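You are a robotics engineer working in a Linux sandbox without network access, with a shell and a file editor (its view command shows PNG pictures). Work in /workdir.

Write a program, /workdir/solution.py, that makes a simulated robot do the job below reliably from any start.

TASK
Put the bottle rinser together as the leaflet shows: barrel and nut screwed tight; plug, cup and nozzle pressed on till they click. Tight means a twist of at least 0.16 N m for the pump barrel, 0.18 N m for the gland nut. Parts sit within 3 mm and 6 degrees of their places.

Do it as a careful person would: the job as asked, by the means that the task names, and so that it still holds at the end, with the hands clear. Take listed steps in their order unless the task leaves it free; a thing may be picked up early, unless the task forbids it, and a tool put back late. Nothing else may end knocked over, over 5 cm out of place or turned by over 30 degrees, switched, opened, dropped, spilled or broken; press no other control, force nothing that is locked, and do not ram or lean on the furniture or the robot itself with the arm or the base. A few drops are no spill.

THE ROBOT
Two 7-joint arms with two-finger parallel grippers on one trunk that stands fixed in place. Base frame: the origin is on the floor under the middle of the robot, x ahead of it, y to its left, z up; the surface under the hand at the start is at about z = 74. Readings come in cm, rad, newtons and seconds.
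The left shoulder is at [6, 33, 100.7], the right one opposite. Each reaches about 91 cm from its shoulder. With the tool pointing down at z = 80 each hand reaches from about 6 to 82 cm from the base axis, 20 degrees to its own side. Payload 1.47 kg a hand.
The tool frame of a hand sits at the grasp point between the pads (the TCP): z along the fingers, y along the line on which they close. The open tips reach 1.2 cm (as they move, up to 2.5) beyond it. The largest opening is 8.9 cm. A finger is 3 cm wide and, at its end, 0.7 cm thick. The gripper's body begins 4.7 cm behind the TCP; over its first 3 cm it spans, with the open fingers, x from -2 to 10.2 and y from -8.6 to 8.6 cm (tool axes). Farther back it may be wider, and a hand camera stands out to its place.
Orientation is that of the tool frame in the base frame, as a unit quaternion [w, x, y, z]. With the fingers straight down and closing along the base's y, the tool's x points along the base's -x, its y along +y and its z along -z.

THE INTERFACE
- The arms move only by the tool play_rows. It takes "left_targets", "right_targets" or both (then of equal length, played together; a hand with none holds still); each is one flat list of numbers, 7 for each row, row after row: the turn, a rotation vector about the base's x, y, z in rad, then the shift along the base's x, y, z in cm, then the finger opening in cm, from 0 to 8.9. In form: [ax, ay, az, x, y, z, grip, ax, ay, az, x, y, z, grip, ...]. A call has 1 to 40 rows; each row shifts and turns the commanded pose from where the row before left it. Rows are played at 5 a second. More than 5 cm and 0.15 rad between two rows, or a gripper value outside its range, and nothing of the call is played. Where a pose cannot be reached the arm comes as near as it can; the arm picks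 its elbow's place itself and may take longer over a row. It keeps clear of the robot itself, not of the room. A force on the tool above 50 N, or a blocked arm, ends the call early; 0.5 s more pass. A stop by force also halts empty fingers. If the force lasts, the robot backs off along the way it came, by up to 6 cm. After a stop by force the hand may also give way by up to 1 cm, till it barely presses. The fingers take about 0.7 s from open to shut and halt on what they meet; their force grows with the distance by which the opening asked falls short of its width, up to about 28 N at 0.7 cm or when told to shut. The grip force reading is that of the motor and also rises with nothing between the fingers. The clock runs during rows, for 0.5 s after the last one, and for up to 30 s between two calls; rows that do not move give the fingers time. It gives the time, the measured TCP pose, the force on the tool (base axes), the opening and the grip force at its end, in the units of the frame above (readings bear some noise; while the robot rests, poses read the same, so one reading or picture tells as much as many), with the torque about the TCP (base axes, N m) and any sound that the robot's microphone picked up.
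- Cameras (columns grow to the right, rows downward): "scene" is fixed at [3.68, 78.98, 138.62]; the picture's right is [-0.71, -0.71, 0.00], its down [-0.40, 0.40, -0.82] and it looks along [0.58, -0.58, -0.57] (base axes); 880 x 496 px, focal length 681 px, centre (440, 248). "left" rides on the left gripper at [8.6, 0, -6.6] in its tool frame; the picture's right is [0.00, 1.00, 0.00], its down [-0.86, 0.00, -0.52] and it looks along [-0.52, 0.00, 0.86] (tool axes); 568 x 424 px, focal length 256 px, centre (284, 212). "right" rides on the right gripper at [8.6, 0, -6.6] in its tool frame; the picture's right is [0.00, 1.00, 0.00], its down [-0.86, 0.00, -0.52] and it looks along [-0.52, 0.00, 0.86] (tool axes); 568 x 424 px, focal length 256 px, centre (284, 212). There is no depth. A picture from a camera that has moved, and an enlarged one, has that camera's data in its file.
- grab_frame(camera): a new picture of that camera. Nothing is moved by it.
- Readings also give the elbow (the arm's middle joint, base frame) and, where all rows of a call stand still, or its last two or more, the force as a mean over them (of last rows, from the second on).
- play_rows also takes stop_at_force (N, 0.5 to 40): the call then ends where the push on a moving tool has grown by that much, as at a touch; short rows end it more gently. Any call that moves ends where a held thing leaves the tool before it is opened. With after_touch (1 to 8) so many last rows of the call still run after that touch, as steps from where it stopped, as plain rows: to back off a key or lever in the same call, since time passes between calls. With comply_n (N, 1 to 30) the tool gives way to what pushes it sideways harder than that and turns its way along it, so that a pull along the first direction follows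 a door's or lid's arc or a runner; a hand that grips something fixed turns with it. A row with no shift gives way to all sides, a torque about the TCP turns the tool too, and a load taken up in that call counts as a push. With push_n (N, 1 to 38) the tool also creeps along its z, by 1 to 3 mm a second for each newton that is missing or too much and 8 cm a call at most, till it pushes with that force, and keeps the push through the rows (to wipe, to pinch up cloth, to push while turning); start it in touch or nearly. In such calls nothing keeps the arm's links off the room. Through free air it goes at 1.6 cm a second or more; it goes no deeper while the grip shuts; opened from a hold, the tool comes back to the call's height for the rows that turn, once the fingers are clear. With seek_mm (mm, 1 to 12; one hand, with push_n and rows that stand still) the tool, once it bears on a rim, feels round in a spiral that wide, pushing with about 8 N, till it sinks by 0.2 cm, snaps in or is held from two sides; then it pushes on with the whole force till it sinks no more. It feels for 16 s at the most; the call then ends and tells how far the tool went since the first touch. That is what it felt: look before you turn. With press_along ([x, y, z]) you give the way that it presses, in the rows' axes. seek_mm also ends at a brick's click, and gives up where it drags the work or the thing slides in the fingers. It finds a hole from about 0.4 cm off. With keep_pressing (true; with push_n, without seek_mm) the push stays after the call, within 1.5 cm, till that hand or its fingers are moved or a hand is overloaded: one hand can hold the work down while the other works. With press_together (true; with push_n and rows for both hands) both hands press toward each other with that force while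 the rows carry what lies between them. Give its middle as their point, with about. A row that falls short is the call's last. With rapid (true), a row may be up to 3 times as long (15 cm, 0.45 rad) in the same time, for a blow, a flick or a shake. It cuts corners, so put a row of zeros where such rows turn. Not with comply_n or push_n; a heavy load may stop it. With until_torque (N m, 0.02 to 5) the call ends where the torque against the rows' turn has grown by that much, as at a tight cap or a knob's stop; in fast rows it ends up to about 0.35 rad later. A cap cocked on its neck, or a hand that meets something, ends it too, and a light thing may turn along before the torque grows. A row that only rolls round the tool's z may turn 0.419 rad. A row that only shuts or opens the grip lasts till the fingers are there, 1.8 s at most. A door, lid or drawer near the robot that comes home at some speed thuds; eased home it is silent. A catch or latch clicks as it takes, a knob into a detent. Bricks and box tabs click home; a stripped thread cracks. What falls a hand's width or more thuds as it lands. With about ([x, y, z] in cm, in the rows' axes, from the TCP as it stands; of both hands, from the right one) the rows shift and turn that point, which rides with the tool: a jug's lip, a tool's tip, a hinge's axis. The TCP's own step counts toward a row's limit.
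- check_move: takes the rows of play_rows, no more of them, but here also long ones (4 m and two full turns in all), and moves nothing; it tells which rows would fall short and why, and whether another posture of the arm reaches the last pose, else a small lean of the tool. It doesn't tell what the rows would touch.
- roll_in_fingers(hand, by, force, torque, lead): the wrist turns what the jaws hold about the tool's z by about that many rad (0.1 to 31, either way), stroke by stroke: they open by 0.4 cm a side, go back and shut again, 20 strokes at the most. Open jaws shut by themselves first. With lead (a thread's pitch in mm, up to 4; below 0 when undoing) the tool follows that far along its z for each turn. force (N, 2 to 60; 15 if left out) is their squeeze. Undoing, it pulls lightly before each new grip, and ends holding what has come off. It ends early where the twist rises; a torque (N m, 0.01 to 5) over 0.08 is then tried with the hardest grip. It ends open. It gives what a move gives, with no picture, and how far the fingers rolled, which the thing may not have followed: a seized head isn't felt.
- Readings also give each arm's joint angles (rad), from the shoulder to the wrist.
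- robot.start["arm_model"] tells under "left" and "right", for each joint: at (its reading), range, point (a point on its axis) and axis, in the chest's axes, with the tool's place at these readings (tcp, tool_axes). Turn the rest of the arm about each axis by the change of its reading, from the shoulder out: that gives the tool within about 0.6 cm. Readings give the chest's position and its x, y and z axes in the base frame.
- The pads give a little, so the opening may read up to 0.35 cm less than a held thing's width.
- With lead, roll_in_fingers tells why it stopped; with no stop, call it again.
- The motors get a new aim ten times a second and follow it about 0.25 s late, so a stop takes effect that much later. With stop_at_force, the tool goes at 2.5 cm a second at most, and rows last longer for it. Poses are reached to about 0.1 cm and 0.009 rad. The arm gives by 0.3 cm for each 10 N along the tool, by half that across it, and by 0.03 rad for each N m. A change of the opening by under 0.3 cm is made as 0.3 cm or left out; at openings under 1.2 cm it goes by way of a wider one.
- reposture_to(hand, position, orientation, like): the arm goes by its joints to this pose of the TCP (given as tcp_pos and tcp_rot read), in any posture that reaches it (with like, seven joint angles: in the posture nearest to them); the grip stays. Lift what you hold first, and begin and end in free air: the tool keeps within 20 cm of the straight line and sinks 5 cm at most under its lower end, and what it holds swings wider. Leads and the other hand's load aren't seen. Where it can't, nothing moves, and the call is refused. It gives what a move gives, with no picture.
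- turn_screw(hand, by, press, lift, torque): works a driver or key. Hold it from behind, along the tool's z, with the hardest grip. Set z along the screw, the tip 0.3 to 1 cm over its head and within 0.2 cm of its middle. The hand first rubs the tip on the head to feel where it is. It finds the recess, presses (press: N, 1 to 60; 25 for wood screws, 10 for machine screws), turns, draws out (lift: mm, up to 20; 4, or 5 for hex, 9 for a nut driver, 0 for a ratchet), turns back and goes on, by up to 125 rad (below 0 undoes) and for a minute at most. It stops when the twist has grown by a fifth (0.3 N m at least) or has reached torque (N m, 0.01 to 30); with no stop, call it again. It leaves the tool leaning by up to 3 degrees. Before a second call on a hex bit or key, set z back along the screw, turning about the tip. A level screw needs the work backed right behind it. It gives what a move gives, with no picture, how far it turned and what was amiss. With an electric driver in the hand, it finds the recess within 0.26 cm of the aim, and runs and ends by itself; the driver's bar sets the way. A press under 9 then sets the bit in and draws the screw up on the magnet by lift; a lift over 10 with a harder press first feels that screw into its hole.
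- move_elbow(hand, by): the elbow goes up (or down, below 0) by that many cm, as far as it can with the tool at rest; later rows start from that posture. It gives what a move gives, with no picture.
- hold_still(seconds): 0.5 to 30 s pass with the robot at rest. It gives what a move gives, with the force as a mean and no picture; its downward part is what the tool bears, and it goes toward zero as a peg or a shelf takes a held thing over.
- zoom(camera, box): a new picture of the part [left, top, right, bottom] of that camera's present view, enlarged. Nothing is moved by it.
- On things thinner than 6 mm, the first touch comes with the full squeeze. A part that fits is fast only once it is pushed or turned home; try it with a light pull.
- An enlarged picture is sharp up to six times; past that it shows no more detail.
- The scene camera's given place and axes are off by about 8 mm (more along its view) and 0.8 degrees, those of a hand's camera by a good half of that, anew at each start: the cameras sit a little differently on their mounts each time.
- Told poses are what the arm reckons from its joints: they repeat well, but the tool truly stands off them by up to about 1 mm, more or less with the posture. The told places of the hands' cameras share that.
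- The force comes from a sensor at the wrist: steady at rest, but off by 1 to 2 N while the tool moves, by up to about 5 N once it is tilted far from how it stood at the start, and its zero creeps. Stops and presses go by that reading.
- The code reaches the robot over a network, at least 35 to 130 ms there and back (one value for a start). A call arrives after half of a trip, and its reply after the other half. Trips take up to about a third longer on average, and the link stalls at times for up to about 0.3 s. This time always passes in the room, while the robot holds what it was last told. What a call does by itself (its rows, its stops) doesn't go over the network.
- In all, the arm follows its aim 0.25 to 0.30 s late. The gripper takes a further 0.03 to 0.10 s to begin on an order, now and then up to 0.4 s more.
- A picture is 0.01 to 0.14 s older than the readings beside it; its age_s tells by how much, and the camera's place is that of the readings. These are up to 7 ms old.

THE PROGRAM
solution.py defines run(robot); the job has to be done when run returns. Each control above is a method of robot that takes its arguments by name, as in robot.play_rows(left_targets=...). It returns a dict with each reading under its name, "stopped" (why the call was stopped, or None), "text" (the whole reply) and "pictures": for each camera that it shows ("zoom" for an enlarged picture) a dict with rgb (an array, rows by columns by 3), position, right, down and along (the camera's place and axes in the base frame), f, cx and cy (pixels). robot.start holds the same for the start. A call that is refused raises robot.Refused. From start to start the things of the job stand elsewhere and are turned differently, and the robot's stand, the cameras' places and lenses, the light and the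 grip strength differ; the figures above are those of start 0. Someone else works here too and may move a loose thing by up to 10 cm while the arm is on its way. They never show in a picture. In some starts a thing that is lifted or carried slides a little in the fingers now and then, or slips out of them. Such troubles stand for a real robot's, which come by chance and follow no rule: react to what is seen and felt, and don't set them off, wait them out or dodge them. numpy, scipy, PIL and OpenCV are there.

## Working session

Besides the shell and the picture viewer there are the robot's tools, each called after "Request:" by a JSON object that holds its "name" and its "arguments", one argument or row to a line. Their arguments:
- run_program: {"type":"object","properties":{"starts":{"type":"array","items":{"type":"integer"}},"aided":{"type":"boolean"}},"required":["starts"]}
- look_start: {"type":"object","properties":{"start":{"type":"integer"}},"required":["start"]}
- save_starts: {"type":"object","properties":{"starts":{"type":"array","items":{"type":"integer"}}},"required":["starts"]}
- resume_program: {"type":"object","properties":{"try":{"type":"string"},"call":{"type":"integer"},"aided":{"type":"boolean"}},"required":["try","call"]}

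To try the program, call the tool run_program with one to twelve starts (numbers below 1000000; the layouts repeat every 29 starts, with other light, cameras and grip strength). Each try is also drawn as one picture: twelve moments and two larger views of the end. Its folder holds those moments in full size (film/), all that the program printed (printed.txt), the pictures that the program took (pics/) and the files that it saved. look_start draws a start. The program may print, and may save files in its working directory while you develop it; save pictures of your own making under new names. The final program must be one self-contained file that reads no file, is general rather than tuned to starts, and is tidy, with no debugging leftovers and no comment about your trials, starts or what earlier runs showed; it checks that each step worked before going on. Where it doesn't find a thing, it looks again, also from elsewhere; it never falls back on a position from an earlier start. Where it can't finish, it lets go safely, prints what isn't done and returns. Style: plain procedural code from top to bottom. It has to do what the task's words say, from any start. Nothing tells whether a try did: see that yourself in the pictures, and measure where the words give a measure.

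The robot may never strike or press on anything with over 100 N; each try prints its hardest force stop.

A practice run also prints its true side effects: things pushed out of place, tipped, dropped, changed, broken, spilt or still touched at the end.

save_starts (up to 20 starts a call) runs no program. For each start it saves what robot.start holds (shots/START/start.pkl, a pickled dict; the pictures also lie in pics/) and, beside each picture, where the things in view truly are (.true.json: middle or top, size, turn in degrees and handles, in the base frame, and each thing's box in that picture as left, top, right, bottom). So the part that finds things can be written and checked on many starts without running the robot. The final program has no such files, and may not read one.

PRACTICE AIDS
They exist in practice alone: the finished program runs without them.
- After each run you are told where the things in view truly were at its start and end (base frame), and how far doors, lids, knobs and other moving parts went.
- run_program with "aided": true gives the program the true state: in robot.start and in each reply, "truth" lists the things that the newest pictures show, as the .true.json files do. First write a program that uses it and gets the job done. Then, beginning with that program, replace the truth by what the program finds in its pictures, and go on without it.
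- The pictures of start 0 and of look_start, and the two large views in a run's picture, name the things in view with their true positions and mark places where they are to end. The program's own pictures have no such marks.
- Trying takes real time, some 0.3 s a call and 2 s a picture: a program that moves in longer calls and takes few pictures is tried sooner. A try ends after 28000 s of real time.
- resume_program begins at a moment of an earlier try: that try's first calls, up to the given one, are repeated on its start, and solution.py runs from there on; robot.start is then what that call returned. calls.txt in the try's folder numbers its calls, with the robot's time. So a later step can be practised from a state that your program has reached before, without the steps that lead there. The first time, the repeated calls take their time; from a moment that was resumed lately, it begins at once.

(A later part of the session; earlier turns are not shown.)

```bash
cd /workdir && ls -la . src dev tmp | head -120 && cat mk.sh lg.sh && cat src/a_head.py
```

```text
.:
total 76
drwxr-xr-x 10 agent agent  4096 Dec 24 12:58 .
drwxr-xr-x 22 root  root   4096 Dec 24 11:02 ..
drwxr-xr-x  3 agent agent  4096 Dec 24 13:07 data
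drwxr-xr-x  2 agent agent  4096 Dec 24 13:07 dev
-rwxr-xr-x  1 agent agent   156 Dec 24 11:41 lg.sh
-rwxr-xr-x  1 agent agent   108 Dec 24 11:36 mk.sh
drwxr-xr-x  2 agent agent  4096 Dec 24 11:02 pics
drwxr-xr-x 45 agent agent  4096 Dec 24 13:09 runs
drwxr-xr-x 22 agent agent  4096 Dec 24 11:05 shots
-rw-r--r--  1 agent agent 28144 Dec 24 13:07 solution.py
drwxr-xr-x  2 agent agent  4096 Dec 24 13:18 src
drwxr-xr-x  3 agent agent  4096 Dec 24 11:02 start0
drwxr-xr-x  2 agent agent  4096 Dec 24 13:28 tmp

dev:
total 144
drwxr-xr-x  2 agent agent 4096 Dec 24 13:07 .
drwxr-xr-x 10 agent agent 4096 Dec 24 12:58 ..
-rw-r--r--  1 agent agent 2763 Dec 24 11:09 base.py
-rw-r--r--  1 agent agent 1338 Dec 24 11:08 e1.py
-rw-r--r--  1 agent agent  608 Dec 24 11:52 e10.py
-rw-r--r--  1 agent agent  327 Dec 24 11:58 e11.py
-rw-r--r--  1 agent agent  532 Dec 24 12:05 e12.py
-rw-r--r--  1 agent agent  961 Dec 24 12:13 e13.py
-rw-r--r--  1 agent agent  744 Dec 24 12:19 e14.py
-rw-r--r--  1 agent agent  935 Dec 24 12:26 e15.py
-rw-r--r--  1 agent agent 1366 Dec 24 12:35 e16.py
-rw-r--r--  1 agent agent 1185 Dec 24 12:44 e17.py
-rw-r--r--  1 agent agent 1786 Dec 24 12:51 e18.py
-rw-r--r--  1 agent agent 1667 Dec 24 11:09 e2.py
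-rw-r--r--  1 agent agent 1008 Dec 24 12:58 e20.py
-rw-r--r--  1 agent agent 2665 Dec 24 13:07 e21.py
-rw-r--r--  1 agent agent 2918 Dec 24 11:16 e3.py
-rw-r--r--  1 agent agent 1431 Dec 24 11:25 e4.py
-rw-r--r--  1 agent agent 1664 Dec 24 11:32 e5.py
-rw-r--r--  1 agent agent  791 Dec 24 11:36 e6.py
-rw-r--r--  1 agent agent 1352 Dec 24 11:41 e7.py
-rw-r--r--  1 agent agent  620 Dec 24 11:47 e8.py
-rw-r--r--  1 agent agent  912 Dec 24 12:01 e9.py
-rw-r--r--  1 agent agent 5882 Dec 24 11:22 eng.py
-rw-r--r--  1 agent agent 1255 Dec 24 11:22 g1.py
-rw-r--r--  1 agent agent 4346 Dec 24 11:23 g2.py
-rw-r--r--  1 agent agent 1213 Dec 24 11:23 k1.py
-rw-r--r--  1 agent agent 1867 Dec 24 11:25 kin.py
-rw-r--r--  1 agent agent 1146 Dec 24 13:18 lib.py
-rw-r--r--  1 agent agent  535 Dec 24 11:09 mont.py
-rw-r--r--  1 agent agent 1440 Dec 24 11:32 tools.py
-rw-r--r--  1 agent agent 3212 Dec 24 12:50 x1.py
-rw-r--r--  1 agent agent 7243 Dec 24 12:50 x2.py

src:
total 52
drwxr-xr-x  2 agent agent  4096 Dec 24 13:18 .
drwxr-xr-x 10 agent agent  4096 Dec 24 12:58 ..
-rw-r--r--  1 agent agent  6571 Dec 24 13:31 a_head.py
-rw-r--r--  1 agent agent  5481 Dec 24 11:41 b_arm.py
-rw-r--r--  1 agent agent 11155 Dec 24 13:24 c_fit.py
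-rw-r--r--  1 agent agent 15640 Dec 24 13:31 d_find.py

tmp:
total 21544
drwxr-xr-x  2 agent agent    4096 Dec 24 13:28 .
drwxr-xr-x 10 agent agent    4096 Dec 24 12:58 ..
-rw-r--r--  1 agent agent 1879824 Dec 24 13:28 a.png
-rw-r--r--  1 agent agent 2857478 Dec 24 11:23 b.png
-rw-r--r--  1 agent agent 3199427 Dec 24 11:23 c.png
-rw-r--r--  1 agent agent     779 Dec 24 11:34 cal0.pkl
-rw-r--r--  1 agent agent    3679 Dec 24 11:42 ck_a.pkl
-rw-r--r--  1 agent agent    3679 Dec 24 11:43 ck_b.pkl
-rw-r--r--  1 agent agent    3832 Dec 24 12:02 ck_c.pkl
-rw-r--r--  1 agent agent    3839 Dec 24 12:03 ck_d.pkl
-rw-r--r--  1 agent agent    3921 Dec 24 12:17 ck_e.pkl
-rw-r--r--  1 agent agent    3928 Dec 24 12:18 ck_f.pkl
-rw-r--r--  1 agent agent    4001 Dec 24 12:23 ck_g.pkl
-rw-r--r--  1 agent agent    4001 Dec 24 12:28 ck_h.pkl
-rw-r--r--  1 agent agent    4035 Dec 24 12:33 ck_i.pkl
-rw-r--r--  1 agent agent    4045 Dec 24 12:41 ck_j.pkl
-rw-r--r--  1 agent agent    4043 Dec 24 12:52 ck_k.pkl
-rw-r--r--  1 agent agent    4060 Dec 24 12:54 ck_l.pkl
-rw-r--r--  1 agent agent    4060 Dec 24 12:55 ck_m.pkl
-rw-r--r--  1 agent agent    3832 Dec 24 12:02 ck_s.pkl
-rw-r--r--  1 agent agent     176 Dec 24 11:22 corrL.npy
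-rw-r--r--  1 agent agent     176 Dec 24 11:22 corrR.npy
-rw-r--r--  1 agent agent 1606338 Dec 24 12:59 m.png
-rw-r--r--  1 agent agent 3648002 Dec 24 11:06 m0.png
-rw-r--r--  1 agent agent 3594749 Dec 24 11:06 m1.png
-rw-r--r--  1 agent agent 3747153 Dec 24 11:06 m2.png
-rw-r--r--  1 agent agent 1202882 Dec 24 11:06 m3.png
-rw-r--r--  1 agent agent    1343 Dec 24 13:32 o1.txt
-rw-r--r--  1 agent agent    1096 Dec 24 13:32 o2.txt
-rw-r--r--  1 agent agent     241 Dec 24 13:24 r8.sh
-rw-r--r--  1 agent agent  172183 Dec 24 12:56 sheet.jpg
-rw-r--r--  1 agent agent     741 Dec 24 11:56 t1.py
-rw-r--r--  1 agent agent     535 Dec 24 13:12 v1.py
-rw-r--r--  1 agent agent     602 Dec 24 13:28 v10.py
-rw-r--r--  1 agent agent    1563 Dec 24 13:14 v2.py
-rw-r--r--  1 agent agent     770 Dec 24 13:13 v3.py
-rw-r--r--  1 agent agent    2876 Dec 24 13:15 v4.py
-rw-r--r--  1 agent agent    1659 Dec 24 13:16 v5.py
-rw-r--r--  1 agent agent     590 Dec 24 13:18 v6.py
-rw-r--r--  1 agent agent    1456 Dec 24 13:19 v7.py
-rw-r--r--  1 agent agent    1689 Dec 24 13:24 v8.py
-rw-r--r--  1 agent agent    1246 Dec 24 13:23 v9.py
#!/bin/sh
cd /workdir
cat src/a_head.py src/b_arm.py src/c_fit.py dev/tools.py dev/x1.py "$@" > solution.py
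#!/bin/sh
d=$(ls -d /workdir/runs/* | tail -1); echo $d; sed 's/  */ /g' $d/log.txt | cut -c1-${1:-420}; cp $d/sheet.jpg /workdir/tmp/sheet.jpg 2>/dev/null
"""Puts the bottle rinser together in the order of its leaflet.

Lengths are in cm, angles in rad, forces in N. A pose is a 4 x 4 matrix; a part's pose has its
origin in the middle of its foot and its z along its axis.
"""
from functools import cache
from types import SimpleNamespace

import cv2
import numpy as np
from scipy.spatial.transform import Rotation

HANDS = ("left", "right")
UP = np.array([0.0, 0.0, 1.0])
OPEN = 8.9
TABLE = 74.0
CAMERA_AXES = Rotation.from_euler("zy", [90, -31.146], degrees=True).as_matrix()

# Sections of the parts as (radius, height), running counter-clockwise round the material.
SECTIONS = {
    "bowl": [(0, 0), (.5, 0), (.5, .3), (7.3, .3), (7.78, .8), (8.68, 5.7), (8.98, 5.7), (8.98, 6), (8.38, 6),
             (7.45, 1.0), (7.2, .8), (2.2, .8), (2.2, 1.22), (2.07, 1.35), (1.09, 1.35),
             (1.09, 3.15), (1.03, 3.2), (0, 2.8)],
    "drain": [(.6, 0), (1, 0), (1, .8), (.7, .8), (.6, .7)],
    "strainer": [(2.305, 0), (2.695, 0), (2.695, 2.4), (2.305, 2.4)],
    "plug": [(0, 0), (.48, 0), (.565, .1), (.565, .7), (.898, .7), (.898, 2.29), (.82, 2.37),
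             (0, 2.37)],
    "seal": [(1.193, 0), (1.798, 0), (1.798, .45), (1.745, .5), (1.193, .5)],
    "barrel": [(1.16, 0), (1.71, 0), (1.71, 2.3), (1.71, 6.22), (1.42, 6.22), (1.42, 7.5),
               (1.27, 7.5), (1.16, 7.39)],
    "ball": [(.7 * np.sin(a), .7 - .7 * np.cos(a)) for a in np.linspace(0, np.pi, 7)],
    "spring": [(.9, 0), (1.075, 0), (1.075, 4.5), (.9, 4.5)],
    "plunger": [(0, 0), (1.11, 0), (1.11, .87), (.598, .87), (.598, 4.7), (.445, 4.7),
                (.445, 9.38), (.32, 9.48), (0, 9.48)],
    "bush": [(.665, 0), (1.112, 0), (1.112, .6), (1.456, .6), (1.456, .81), (1.405, .86),
             (.905, .86), (.905, 2.13), (.855, 2.18), (.665, 2.18)],
    "nut": [(1.5, 0), (2.103, 0), (2.103, 1.53), (2.05, 1.58), (.975, 1.58), (.975, 1.2),
            (1.5, 1.2)],
    "grid": [(7.56, 0), (8.2, 0), (8.2, .6), (8.96, .6), (8.96, .93), (7.56, .93)],
    "hub": [(2.34, .6), (2.75, .6), (2.75, 2.38), (2.34, 2.38)],
    "cup": [(.49, 0), (.955, 0), (.955, 1.2), (2.703, 2.41), (2.703, 3.62), (2.446, 3.62),
            (2.446, 2.58), (.49, 1.41)],
    "nozzle": [(0, 0), (.853, 0), (.853, 1.77), (.4, 2.6), (.149, 2.6), (0, 2.6)],
}
SECTIONS = {name: np.array(s + s[:1], float).round(4) for name, s in SECTIONS.items()}

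COLOURS = {"bowl": "red", "cup": "red", "seal": "orange", "plunger": "yellow", "bush": "green",
           "strainer": "blue", "nut": "blue", "plug": "black", "nozzle": "black", "grid": "white",
           "barrel": "white", "spring": "steel", "ball": "steel"}
BOARDS = {"pump board": (28, 25), "grid board": (29, 22)}
# The boards' pegs and rings as (x, y, radius, height, radius of the hole).
PEGS = {"pump board": [(10, 8.5, 1, 1.15, 0), (10, 0, 1.61, .85, 1.2), (10, -8.5, .4, 1.4, 0),
                       (0, 8.5, .3, .5, 0), (-10, 8.5, 1.03, .5, .63), (-10, 0, 1, .1, .6),
                       (-10, -8.5, .66, 1.4, 0)],
        "grid board": [(-10.85, -5, .93, .7, 0)]}
LEAFLET = np.array([(13.4, -21, 26.5), (0, -21, 0), (0, 21, 0), (13.4, 21, 26.5)])

rig = SimpleNamespace()
inverse = np.linalg.inv


class Trouble(Exception):
    """A step did not work out."""


# ---------------------------------------------------------------- geometry

def unit(vectors):
    return vectors / np.maximum(np.linalg.norm(vectors, axis=-1, keepdims=True), 1e-9)


def turn(vector):
    return cv2.Rodrigues(np.array(vector, float))[0]


def turn_vector(axes):
    return Rotation.from_matrix(axes).as_rotvec()


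def frame(position=(0, 0, 0), axes=np.eye(3)):
    pose = np.eye(4)
    pose[:3, :3], pose[:3, 3] = axes, position
    return pose


def carry(pose, points):
    """Points given in the pose's frame, in the frame that the pose is given in."""
    return np.asarray(points, float) @ pose[:3, :3].T + pose[:3, 3]


def shifted(pose, shift):
    return frame(pose[:3, 3] + shift, pose[:3, :3])


def heading(azimuth):
    return np.array([np.cos(azimuth), np.sin(azimuth), 0.0])


def tipped(axis):
    """The shortest turn that takes the vertical to this axis."""
    hinge = np.cross(UP, axis) + [1e-8, 0, 0]
    return turn(hinge / np.linalg.norm(hinge) * np.arccos(np.clip(axis[2], -1, 1)))


def tilt_of(pose):
    return np.arccos(np.clip(pose[2, 2], -1, 1))


def height_of(name):
    return SECTIONS["hub" if name == "grid" else name][:, 1].max()


def radius_of(name):
    return SECTIONS[name][:, 0].max()


def size_of(name):
    """The radius of a ball round the part."""
    return np.hypot(radius_of(name), height_of(name) / 2)


@cache
def surface_of(name, spacing):
    """Points all over the part, in its own frame."""
    section, rings = SECTIONS[name], []
    if name == "grid":
        section = np.r_[section[:-1], [(2.75, 0.93)], SECTIONS["hub"][2:]]
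    for start, end in zip(section, section[1:]):
        count = int(np.linalg.norm(end - start) / spacing) + 1
        for radius, height in np.linspace(start, end, count, endpoint=False):
            angles = np.linspace(0, 2 * np.pi, int(6.3 * radius / spacing) + 1, endpoint=False)
            rings.append(np.c_[radius * np.cos(angles), radius * np.sin(angles), 0 * angles + height])
    return np.concatenate(rings)


def rim_of(board):
    return np.array([(1, 1, 0), (-1, 1, 0), (-1, -1, 0), (1, -1, 0), (1, 1, 0)]) * [*BOARDS[board], 0] / 2


def middle_of(name, pose):
    return carry(pose, UP * height_of(name) / 2)


def lowest_of(name, pose):
    radii, heights = SECTIONS[name].T
    return pose[2, 3] + (heights * pose[2, 2] - radii * np.sin(tilt_of(pose))).min()


def pointing_down(position, yaw, pitch=0.0):
    """A tool pose with the fingers down; at yaw 0 the camera is on the robot's side."""
    return frame(position, turn(UP * yaw) @ turn([0, np.pi + pitch, 0]))


def tip_reach(opening):
    """How far the finger tips stand beyond the TCP; they swing on a parallel linkage."""
    return np.sqrt(5.5 ** 2 - (opening / 2 - 0.9) ** 2) - 3.0


def finger_boxes(opening):
    """Both fingers' pads, backs and links as (low corner, high corner) in the tool frame."""
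    side, tip = opening / 2, tip_reach(opening)
    one = np.array([[(-1.5, side, tip - 3.9), (1.5, side + 0.7, tip)],
                    [(-0.9, side + 0.7, tip - 3.9), (0.9, side + 1.25, tip - 0.6)],
                    [(-1.6, side, -4.7), (1.6, side + 1.6, tip - 3.7)],
                    [(-1.6, side, -8.0), (1.6, 5.6 + 0.34 * opening, min(tip - 5.6, -3.6))]])
    return np.concatenate([one, np.sort(one * [1, -1, 1], axis=1)])
```

```bash
cd /workdir && cat src/b_arm.py src/c_fit.py
```

```text
# ---------------------------------------------------------------- arms

def call(control, **arguments):
    reply = getattr(rig.robot, control)(**arguments)
    rig.reading.update(reply)
    return reply


def tool_pose(hand):
    w, x, y, z = rig.reading[hand + "_tcp_rot"]
    return frame(rig.reading[hand + "_tcp_pos"], Rotation.from_quat([x, y, z, w]).as_matrix())


def opening_of(hand):
    return rig.reading[hand + "_finger_gap"]


def joints_of(hand):
    return np.array(rig.reading[hand + "_joint angles"])


def shoulder_of(hand):
    return carry(rig.chest, rig.arms[hand]["point"][0])


def arm_pose(hand, joints):
    """The tool's pose, and a point on and the direction of each joint's axis."""
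    arm = rig.arms[hand]
    axes, origin = rig.chest[:3, :3], rig.chest[:3, 3]
    points, directions = [], []
    for point, axis, change in zip(arm["point"], arm["axis"], joints - arm["at"]):
        points.append(origin + axes @ point)
        directions.append(axes @ axis)
        axes = axes @ turn(axis * change)
        origin = points[-1] - axes @ point
    tool = frame(origin + axes @ arm["tcp"], axes @ arm["tool_axes"].T)
    return tool, np.array(points), np.array(directions)


def posture_for(hand, goal):
    """Joint angles with the elbow up that reach the goal with room to spare, or None."""
    arm = rig.arms[hand]
    sense = np.sign(arm["axis"][0][2])
    flange = carry(goal, [0, 0, -24.7]) - shoulder_of(hand)
    if np.linalg.norm(flange) > 73:
        return None
    joints = np.array([sense * np.arctan2(flange[1], flange[0]), 0.4, 0, 1.6, 0, 1.1, 0])
    axes = arm_pose(hand, joints)[0][:3, :3]
    joints[6] = sense * np.arctan2(goal[:3, 0] @ axes[:, 1], goal[:3, 0] @ axes[:, 0])
    for _ in range(30):
        tool, points, directions = arm_pose(hand, joints)
        error = np.r_[goal[:3, 3] - tool[:3, 3], 20 * turn_vector(goal[:3, :3] @ tool[:3, :3].T)]
        if np.abs(error).max() < 0.02:
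            break
        slopes = np.r_[np.cross(directions, tool[:3, 3] - points).T, 20 * directions.T]
        slopes[:, 2] = 0
        step = slopes.T @ np.linalg.solve(slopes @ slopes.T + 0.5 * np.eye(6), error)
        joints += step * min(1, 0.4 / max(np.abs(step).max(), 1e-9))
    else:
        return None
    joints[6] = (joints[6] + np.pi) % (2 * np.pi) - np.pi
    spare = np.minimum(joints - arm["range"][:, 0], arm["range"][:, 1] - joints)
    if spare.min() < 0.15 or joints[3] < 0.7 or joints[5] < 0.25:
        return None
    return joints


def difference(pose, other):
    """The turn and the shift that take the other pose to this one."""
    return np.r_[turn_vector(pose[:3, :3] @ other[:3, :3].T), pose[:3, 3] - other[:3, 3]]


def after_row(pose, row):
    return frame(pose[:3, 3] + row[3:6], turn(row[:3]) @ pose[:3, :3])


def rows_through(hand, poses, step):
    rows, last = [], rig.aim[hand]
    for pose in poses:
        change = difference(pose, last)
        count = max(np.linalg.norm(change[3:]) / step, np.linalg.norm(change[:3]) / 0.14, 1)
        count = int(np.ceil(count))
        rows += [np.r_[change / count, rig.grip[hand]]] * count
        last = pose
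    return rows


def reset_aim(hand):
    rig.aim[hand], rig.aim_weight[hand] = tool_pose(hand), 0.5


def play(hand, rows, **options):
    """Plays rows of one hand and keeps track of the pose that the arm aims at."""
    for first in range(0, len(rows), 40):
        batch = rows[first:first + 40]
        reply = call("play_rows", **{hand + "_targets": np.ravel(batch).tolist()}, **options)
        for row in batch:
            rig.aim[hand] = after_row(rig.aim[hand], row)
        off = np.linalg.norm(difference(tool_pose(hand), rig.aim[hand]) * np.repeat([15, 1], 3))
        if reply["stopped"] or "push_n" in options or off > 0.7:
            reset_aim(hand)
        if reply["stopped"]:
            break
    return reply


def move(hand, goal, step=3.5, **options):
    return play(hand, rows_through(hand, [goal], step), **options)


def rest(hand, seconds=0.5):
    """Lets the arm settle; gives the force on the tool. The readings refine the arm's aim."""
    force = np.array(call("hold_still", seconds=seconds)[hand + "_mean force"])
    rig.aim_weight[hand] = min(rig.aim_weight[hand] + 1, 4)
    off = difference(tool_pose(hand), rig.aim[hand])
    rig.aim[hand] = after_row(rig.aim[hand], off / rig.aim_weight[hand])
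    return force


def still_rows(hand, count):
    return [np.r_[np.zeros(6), rig.grip[hand]]] * count


def set_grip(hand, opening):
    rig.grip[hand] = float(np.clip(opening, 0, OPEN))
    return play(hand, still_rows(hand, 2))


def reposture(hand, goal, joints):
    x, y, z, w = Rotation.from_matrix(goal[:3, :3]).as_quat().tolist()
    call("reposture_to", hand=hand, position=goal[:3, 3].tolist(), orientation=[w, x, y, z],
         like=joints.tolist())
    reset_aim(hand)


def cross_over(hand, goal, step=3.5):
    """Goes straight to the goal, with the wrist turning the way that its joints allow."""
    start, first, last = tool_pose(hand), joints_of(hand), posture_for(hand, goal)
    if last is None:
        raise Trouble(f"the {hand} hand can't reach a pose")
    count = int(np.abs(last - first).max() / 0.5) + 1
    way = [frame(start[:3, 3] + share * (goal[:3, 3] - start[:3, 3]),
                 arm_pose(hand, first + share * (last - first))[0][:3, :3])
           for share in np.arange(1, count) / count]
    return play(hand, rows_through(hand, way + [goal], step))


# ---------------------------------------------------------------- pictures

def camera_pose(picture):
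    left, _, right = np.linalg.svd(np.array([picture[k] for k in ("right", "down", "along")]).T)
    return frame(picture["position"], left @ right)


def view_of(hand, picture):
    """A hand camera's picture with its calibrated camera and the tool's pose."""
    tool = frame(rig.reading[hand + "_tcp_pos"], camera_pose(picture)[:3, :3] @ CAMERA_AXES.T)
    return SimpleNamespace(hand=hand, rgb=picture["rgb"], f=picture["f"], blurred={}, tool=tool,
                           centre=np.array([picture["cx"], picture["cy"]]) - 0.5,
                           camera=tool @ rig.mount[hand], opening=opening_of(hand))


def project(view, points):
    local = carry(inverse(view.camera), points)
    return view.centre + view.f * local[..., :2] / np.maximum(local[..., 2:], 0.1)


def zoom_on(hand, middle, radius):
    """An enlarged picture that shows a ball of this radius round the middle."""
    size, f = rig.picture_size[hand], rig.focal[hand]
    local = carry(inverse(tool_pose(hand) @ rig.mount[hand]), middle)
    depth = max(local[2], 1.0)
    half = size * np.clip(f * radius * np.linalg.norm(local) / depth ** 2 / size[1], 1 / 12, 0.5)
    centre = np.clip(size / 2 + f * local[:2] / depth, half, size - half)
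    box = np.clip(np.r_[centre - half, centre + half], 0, np.r_[size, size])
    return view_of(hand, call("zoom", camera=hand, box=box.tolist())["pictures"]["zoom"])


def blurred(view, sigma):
    level = int(np.clip(round(2 * np.log2(sigma / 0.7)), 0, 8))
    if level not in view.blurred:
        view.blurred[level] = cv2.GaussianBlur(view.rgb.astype(np.float32), (0, 0),
                                               0.7 * 2 ** (level / 2))
    return view.blurred[level]


def sample(image, pixels):
    return cv2.remap(image, pixels.astype(np.float32), None, cv2.INTER_LINEAR,
                     borderMode=cv2.BORDER_REPLICATE)


# ---------------------------------------------------------------- fitting a part to its edges

ON_TABLE = (1, 1, 1e-4, 1e-4, 1e-4, 0.05)
SETTLED = (0.5, 0.5, 0.002, 0.001, 0.001, 0.2)
FREE = (0.5, 0.5, 0.5, 0.2, 0.2, 0.2)


def behind_section(section, points, eye):
    """Which points a body of revolution hides from the eye, all in the body's frame."""
    ray = eye - points
    rise = np.where(np.abs(ray[:, 2:]) < 1e-3, 1e-3, ray[:, 2:])
    (radius, height), (widen, climb) = section[:-1].T, np.diff(section, axis=0).T
    first, further = (height - points[:, 2:]) / rise, climb / rise
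    x, y = points[:, :1] + first * ray[:, :1], points[:, 1:2] + first * ray[:, 1:2]
    dx, dy = further * ray[:, :1], further * ray[:, 1:2]
    a = dx * dx + dy * dy - widen * widen
    a = np.where(np.abs(a) < 1e-12, 1e-12, a)
    b = x * dx + y * dy - radius * widen
    square = b * b - a * (x * x + y * y - radius * radius)
    hidden = np.zeros(a.shape, bool)
    for sign in (-1, 1):
        share = (-b + sign * np.sqrt(np.maximum(square, 0))) / a
        along = first + share * further
        hidden |= (square > 0) & (share >= 0) & (share <= 1) & (along > 1e-4) & (along < 1)
    return hidden.any(axis=1)


def behind_fingers(view, points, margin=0.05):
    to_tool = inverse(view.tool)
    eye = carry(to_tool, view.camera[:3, 3])
    ray = (carry(to_tool, points) - eye + 1e-9)[:, None, None]
    ends = (finger_boxes(view.opening) + [[-margin], [margin]] - eye) / ray
    enter, leave = ends.min(axis=2).max(axis=2), ends.max(axis=2).min(axis=2)
    return ((enter < leave) & (enter > 0) & (enter < 1)).any(axis=1)


def section_edges(section, eye):
    """Points and directions of a body's creases and outline that the eye sees, in its frame."""
    steps = np.diff(section, axis=0)
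    normals = unit(np.c_[steps[:, 1], -steps[:, 0]])
    found = []
    for index, ((radius, height), (widen, climb)) in enumerate(zip(section, steps)):
        if radius > 0:
            angles = np.linspace(0, 2 * np.pi, int(np.clip(40 * radius, 24, 120)), endpoint=False)
            normal = unit(normals[index] + normals[index - 1] + 1e-6)
            found.append(np.c_[angles, np.tile([radius, height, *normal, 0, 1, 0],
                                               (len(angles), 1))])
        if climb > 0.2:
            cosine = (radius + widen * (eye[2] - height) / climb) / (np.hypot(*eye[:2]) + 1e-6)
            shares = np.linspace(0.1, 0.9, int(np.clip(7 * np.hypot(widen, climb), 2, 30)))
            for sign in (-1, 1) if abs(cosine) < 1 else ():
                angle = np.arctan2(eye[1], eye[0]) + sign * np.arccos(cosine)
                found.append(np.c_[np.full(len(shares), angle),
                                   section[index] + shares[:, None] * steps[index],
                                   np.tile([*normals[index], widen, 0, climb], (len(shares), 1))])
    angles, radii, heights, outward, upward, *direction = np.concatenate(found).T[:, :, None]
    out = np.c_[np.cos(angles), np.sin(angles), 0 * angles]
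    points = radii * out + heights * UP
    directions = direction[0] * out + direction[1] * np.cross(UP, out) + direction[2] * UP
    seen = ~behind_section(section, points + 0.006 * (outward * out + upward * UP), eye)
    return points[seen], unit(directions[seen])


def line_edges(corners):
    points = np.linspace(corners[:-1], corners[1:], 60, axis=1)
    return points.reshape(-1, 3), np.repeat(unit(np.diff(corners, axis=0)), 60, axis=0)


def part_edges(name, eye):
    """The edges of a part that the eye sees, in the part's frame."""
    if name == "leaflet":
        return line_edges(LEAFLET)
    if name in BOARDS:
        points, directions = line_edges(rim_of(name))
        facing = (np.cross(directions, UP) * (eye - points)).sum(axis=1) > 0
        return np.r_[points, points[facing] - UP], np.r_[directions, directions[facing]]
    if name == "ball":
        angles = np.linspace(0, 2 * np.pi, 60, endpoint=False)
        ring = np.array([heading(a) for a in angles]) @ tipped(unit(eye - 0.7 * UP)).T
        return 0.7 * (UP + ring), np.cross(unit(eye), ring)
    points, directions = section_edges(SECTIONS[name], eye)
    if name == "grid":
        more = section_edges(SECTIONS["hub"], eye)
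        seen = ~behind_section(SECTIONS["hub"], points, eye) & (points[:, 2] > 0.5)
        return np.r_[points[seen], more[0]], np.r_[directions[seen], more[1]]
    return points, directions


def edges_in(view, name, pose, others=()):
    """The part's edges in the base frame, less those that are hidden or outside the picture."""
    eye = view.camera[:3, 3]
    points, directions = part_edges(name, carry(inverse(pose), eye))
    points, directions = carry(pose, points), directions @ pose[:3, :3].T
    pixels = project(view, points)
    seen = ((pixels > 3) & (pixels < np.array(view.rgb.shape[1::-1]) - 4)).all(axis=1)
    seen &= ~behind_fingers(view, points)
    for other, other_pose in others:
        to_other = inverse(other_pose)
        seen &= ~behind_section(SECTIONS[other], carry(to_other, points), carry(to_other, eye))
    return points[seen], directions[seen]


def match_edges(view, points, directions, reach):
    """Looks across each model edge for an edge of the picture, about this far.

    Gives the way across the edge in space, how far the picture's edge lies that way, and its
    strength from 0 to 1.
    """
    if not len(points):
        return np.zeros((0, 3)), np.zeros(0), np.zeros(0)
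    pixels = project(view, points)
    along = unit(project(view, points + 0.01 * directions) - pixels)
    across = np.c_[-along[:, 1], along[:, 0]]
    depth = (points - view.camera[:3, 3]) @ view.camera[:3, 2]
    slope = np.c_[across * view.f, -(across * (pixels - view.centre)).sum(axis=1)]
    slope = slope @ view.camera[:3, :3].T / depth[:, None]
    scale = np.linalg.norm(slope, axis=1)
    step = max(reach * np.median(scale) / 7, 0.5)
    offsets = np.arange(-9, 10) * step
    line = pixels[:, None] + across[:, None] * offsets[:, None]
    colours = np.mean([sample(blurred(view, 0.9 * step), line + along[:, None] * aside)
                       for aside in np.array([-1.5, 0, 1.5]) * max(step, 1.5)], axis=0)
    change = np.linalg.norm(colours[:, 2:] - colours[:, :-2], axis=2)
    before, here, after = change[:, :-2], change[:, 1:-1], change[:, 2:]
    where = offsets[2:-2] + step * (after - before) / np.maximum(4 * here - 2 * (after + before), 1e-6)
    strength = here ** 2 / (here ** 2 + 8 ** 2) * (here >= before) * (here >= after)
    best = (strength * here ** 0.3 * np.exp(-0.5 * (where / (3.5 * step)) ** 2)).argmax(axis=1)
    pick = np.arange(len(best)), best
    return slope / scale[:, None], np.where(strength[pick] > 0, where[pick], 0) / scale, strength[pick]


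def robust_step(slopes, misses, strengths, reach, slack, so_far):
    """The change of the unknowns that best removes the misses, with outliers weighed down."""
    change = np.zeros(len(slack))
    for tolerance in reach * np.array([1, 0.5, 0.33, 0.33]):
        weights = strengths / (1 + ((misses - slopes @ change) / tolerance) ** 2) ** 2 / (2 * reach) ** 2
        change = np.linalg.solve(slopes.T @ (slopes * weights[:, None]) + np.diag(slack ** -2.0),
                                 slopes.T @ (weights * misses) - so_far / slack ** 2)
    return change


def motion_slopes(points, ways, basis):
    """How far points go along their ways as they shift along and turn about the basis's axes."""
    return np.c_[ways @ basis[:3, :3], np.cross(points - basis[:3, 3], ways) @ basis[:3, :3]]


def nudge(change):
    return frame(change[:3], turn(change[3:]))


def fit(name, pose, views, reaches, slack, basis=None, others=()):
    """Moves a part's pose onto its edges in the views, looking less and less far.

    The slack says how freely it shifts along and turns about the axes of the basis.
    """
    if basis is None:
        basis = frame(middle_of(name, pose) if name in SECTIONS else pose[:3, 3])
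    start, total = pose, np.zeros(6)
    for reach in np.repeat(reaches, 2):
        slopes, misses, strengths = [], [], []
        for view in views:
            points, directions = edges_in(view, name, pose, others)
            ways, miss, strength = match_edges(view, points, directions, reach)
            slopes.append(motion_slopes(points, ways, basis @ frame(total[:3])))
            misses.append(miss)
            strengths.append(strength)
        total += robust_step(np.concatenate(slopes), np.concatenate(misses),
                             np.concatenate(strengths), reach, np.array(slack, float), total)
        pose = basis @ nudge(total) @ inverse(basis) @ start
    return pose


def agreement(name, pose, view, others=()):
    """The share of the part's visible edges that lie on an edge of the picture."""
    points, directions = edges_in(view, name, pose, others)
    if len(points) < 20:
        return 0.0
    tolerance = max(0.03, 1.2 * np.linalg.norm(pose[:3, 3] - view.camera[:3, 3]) / view.f)
    _, misses, strengths = match_edges(view, points, directions, 1.5 * tolerance)
    return float(np.mean(strengths * np.exp(-0.5 * (misses / tolerance) ** 2)))
```

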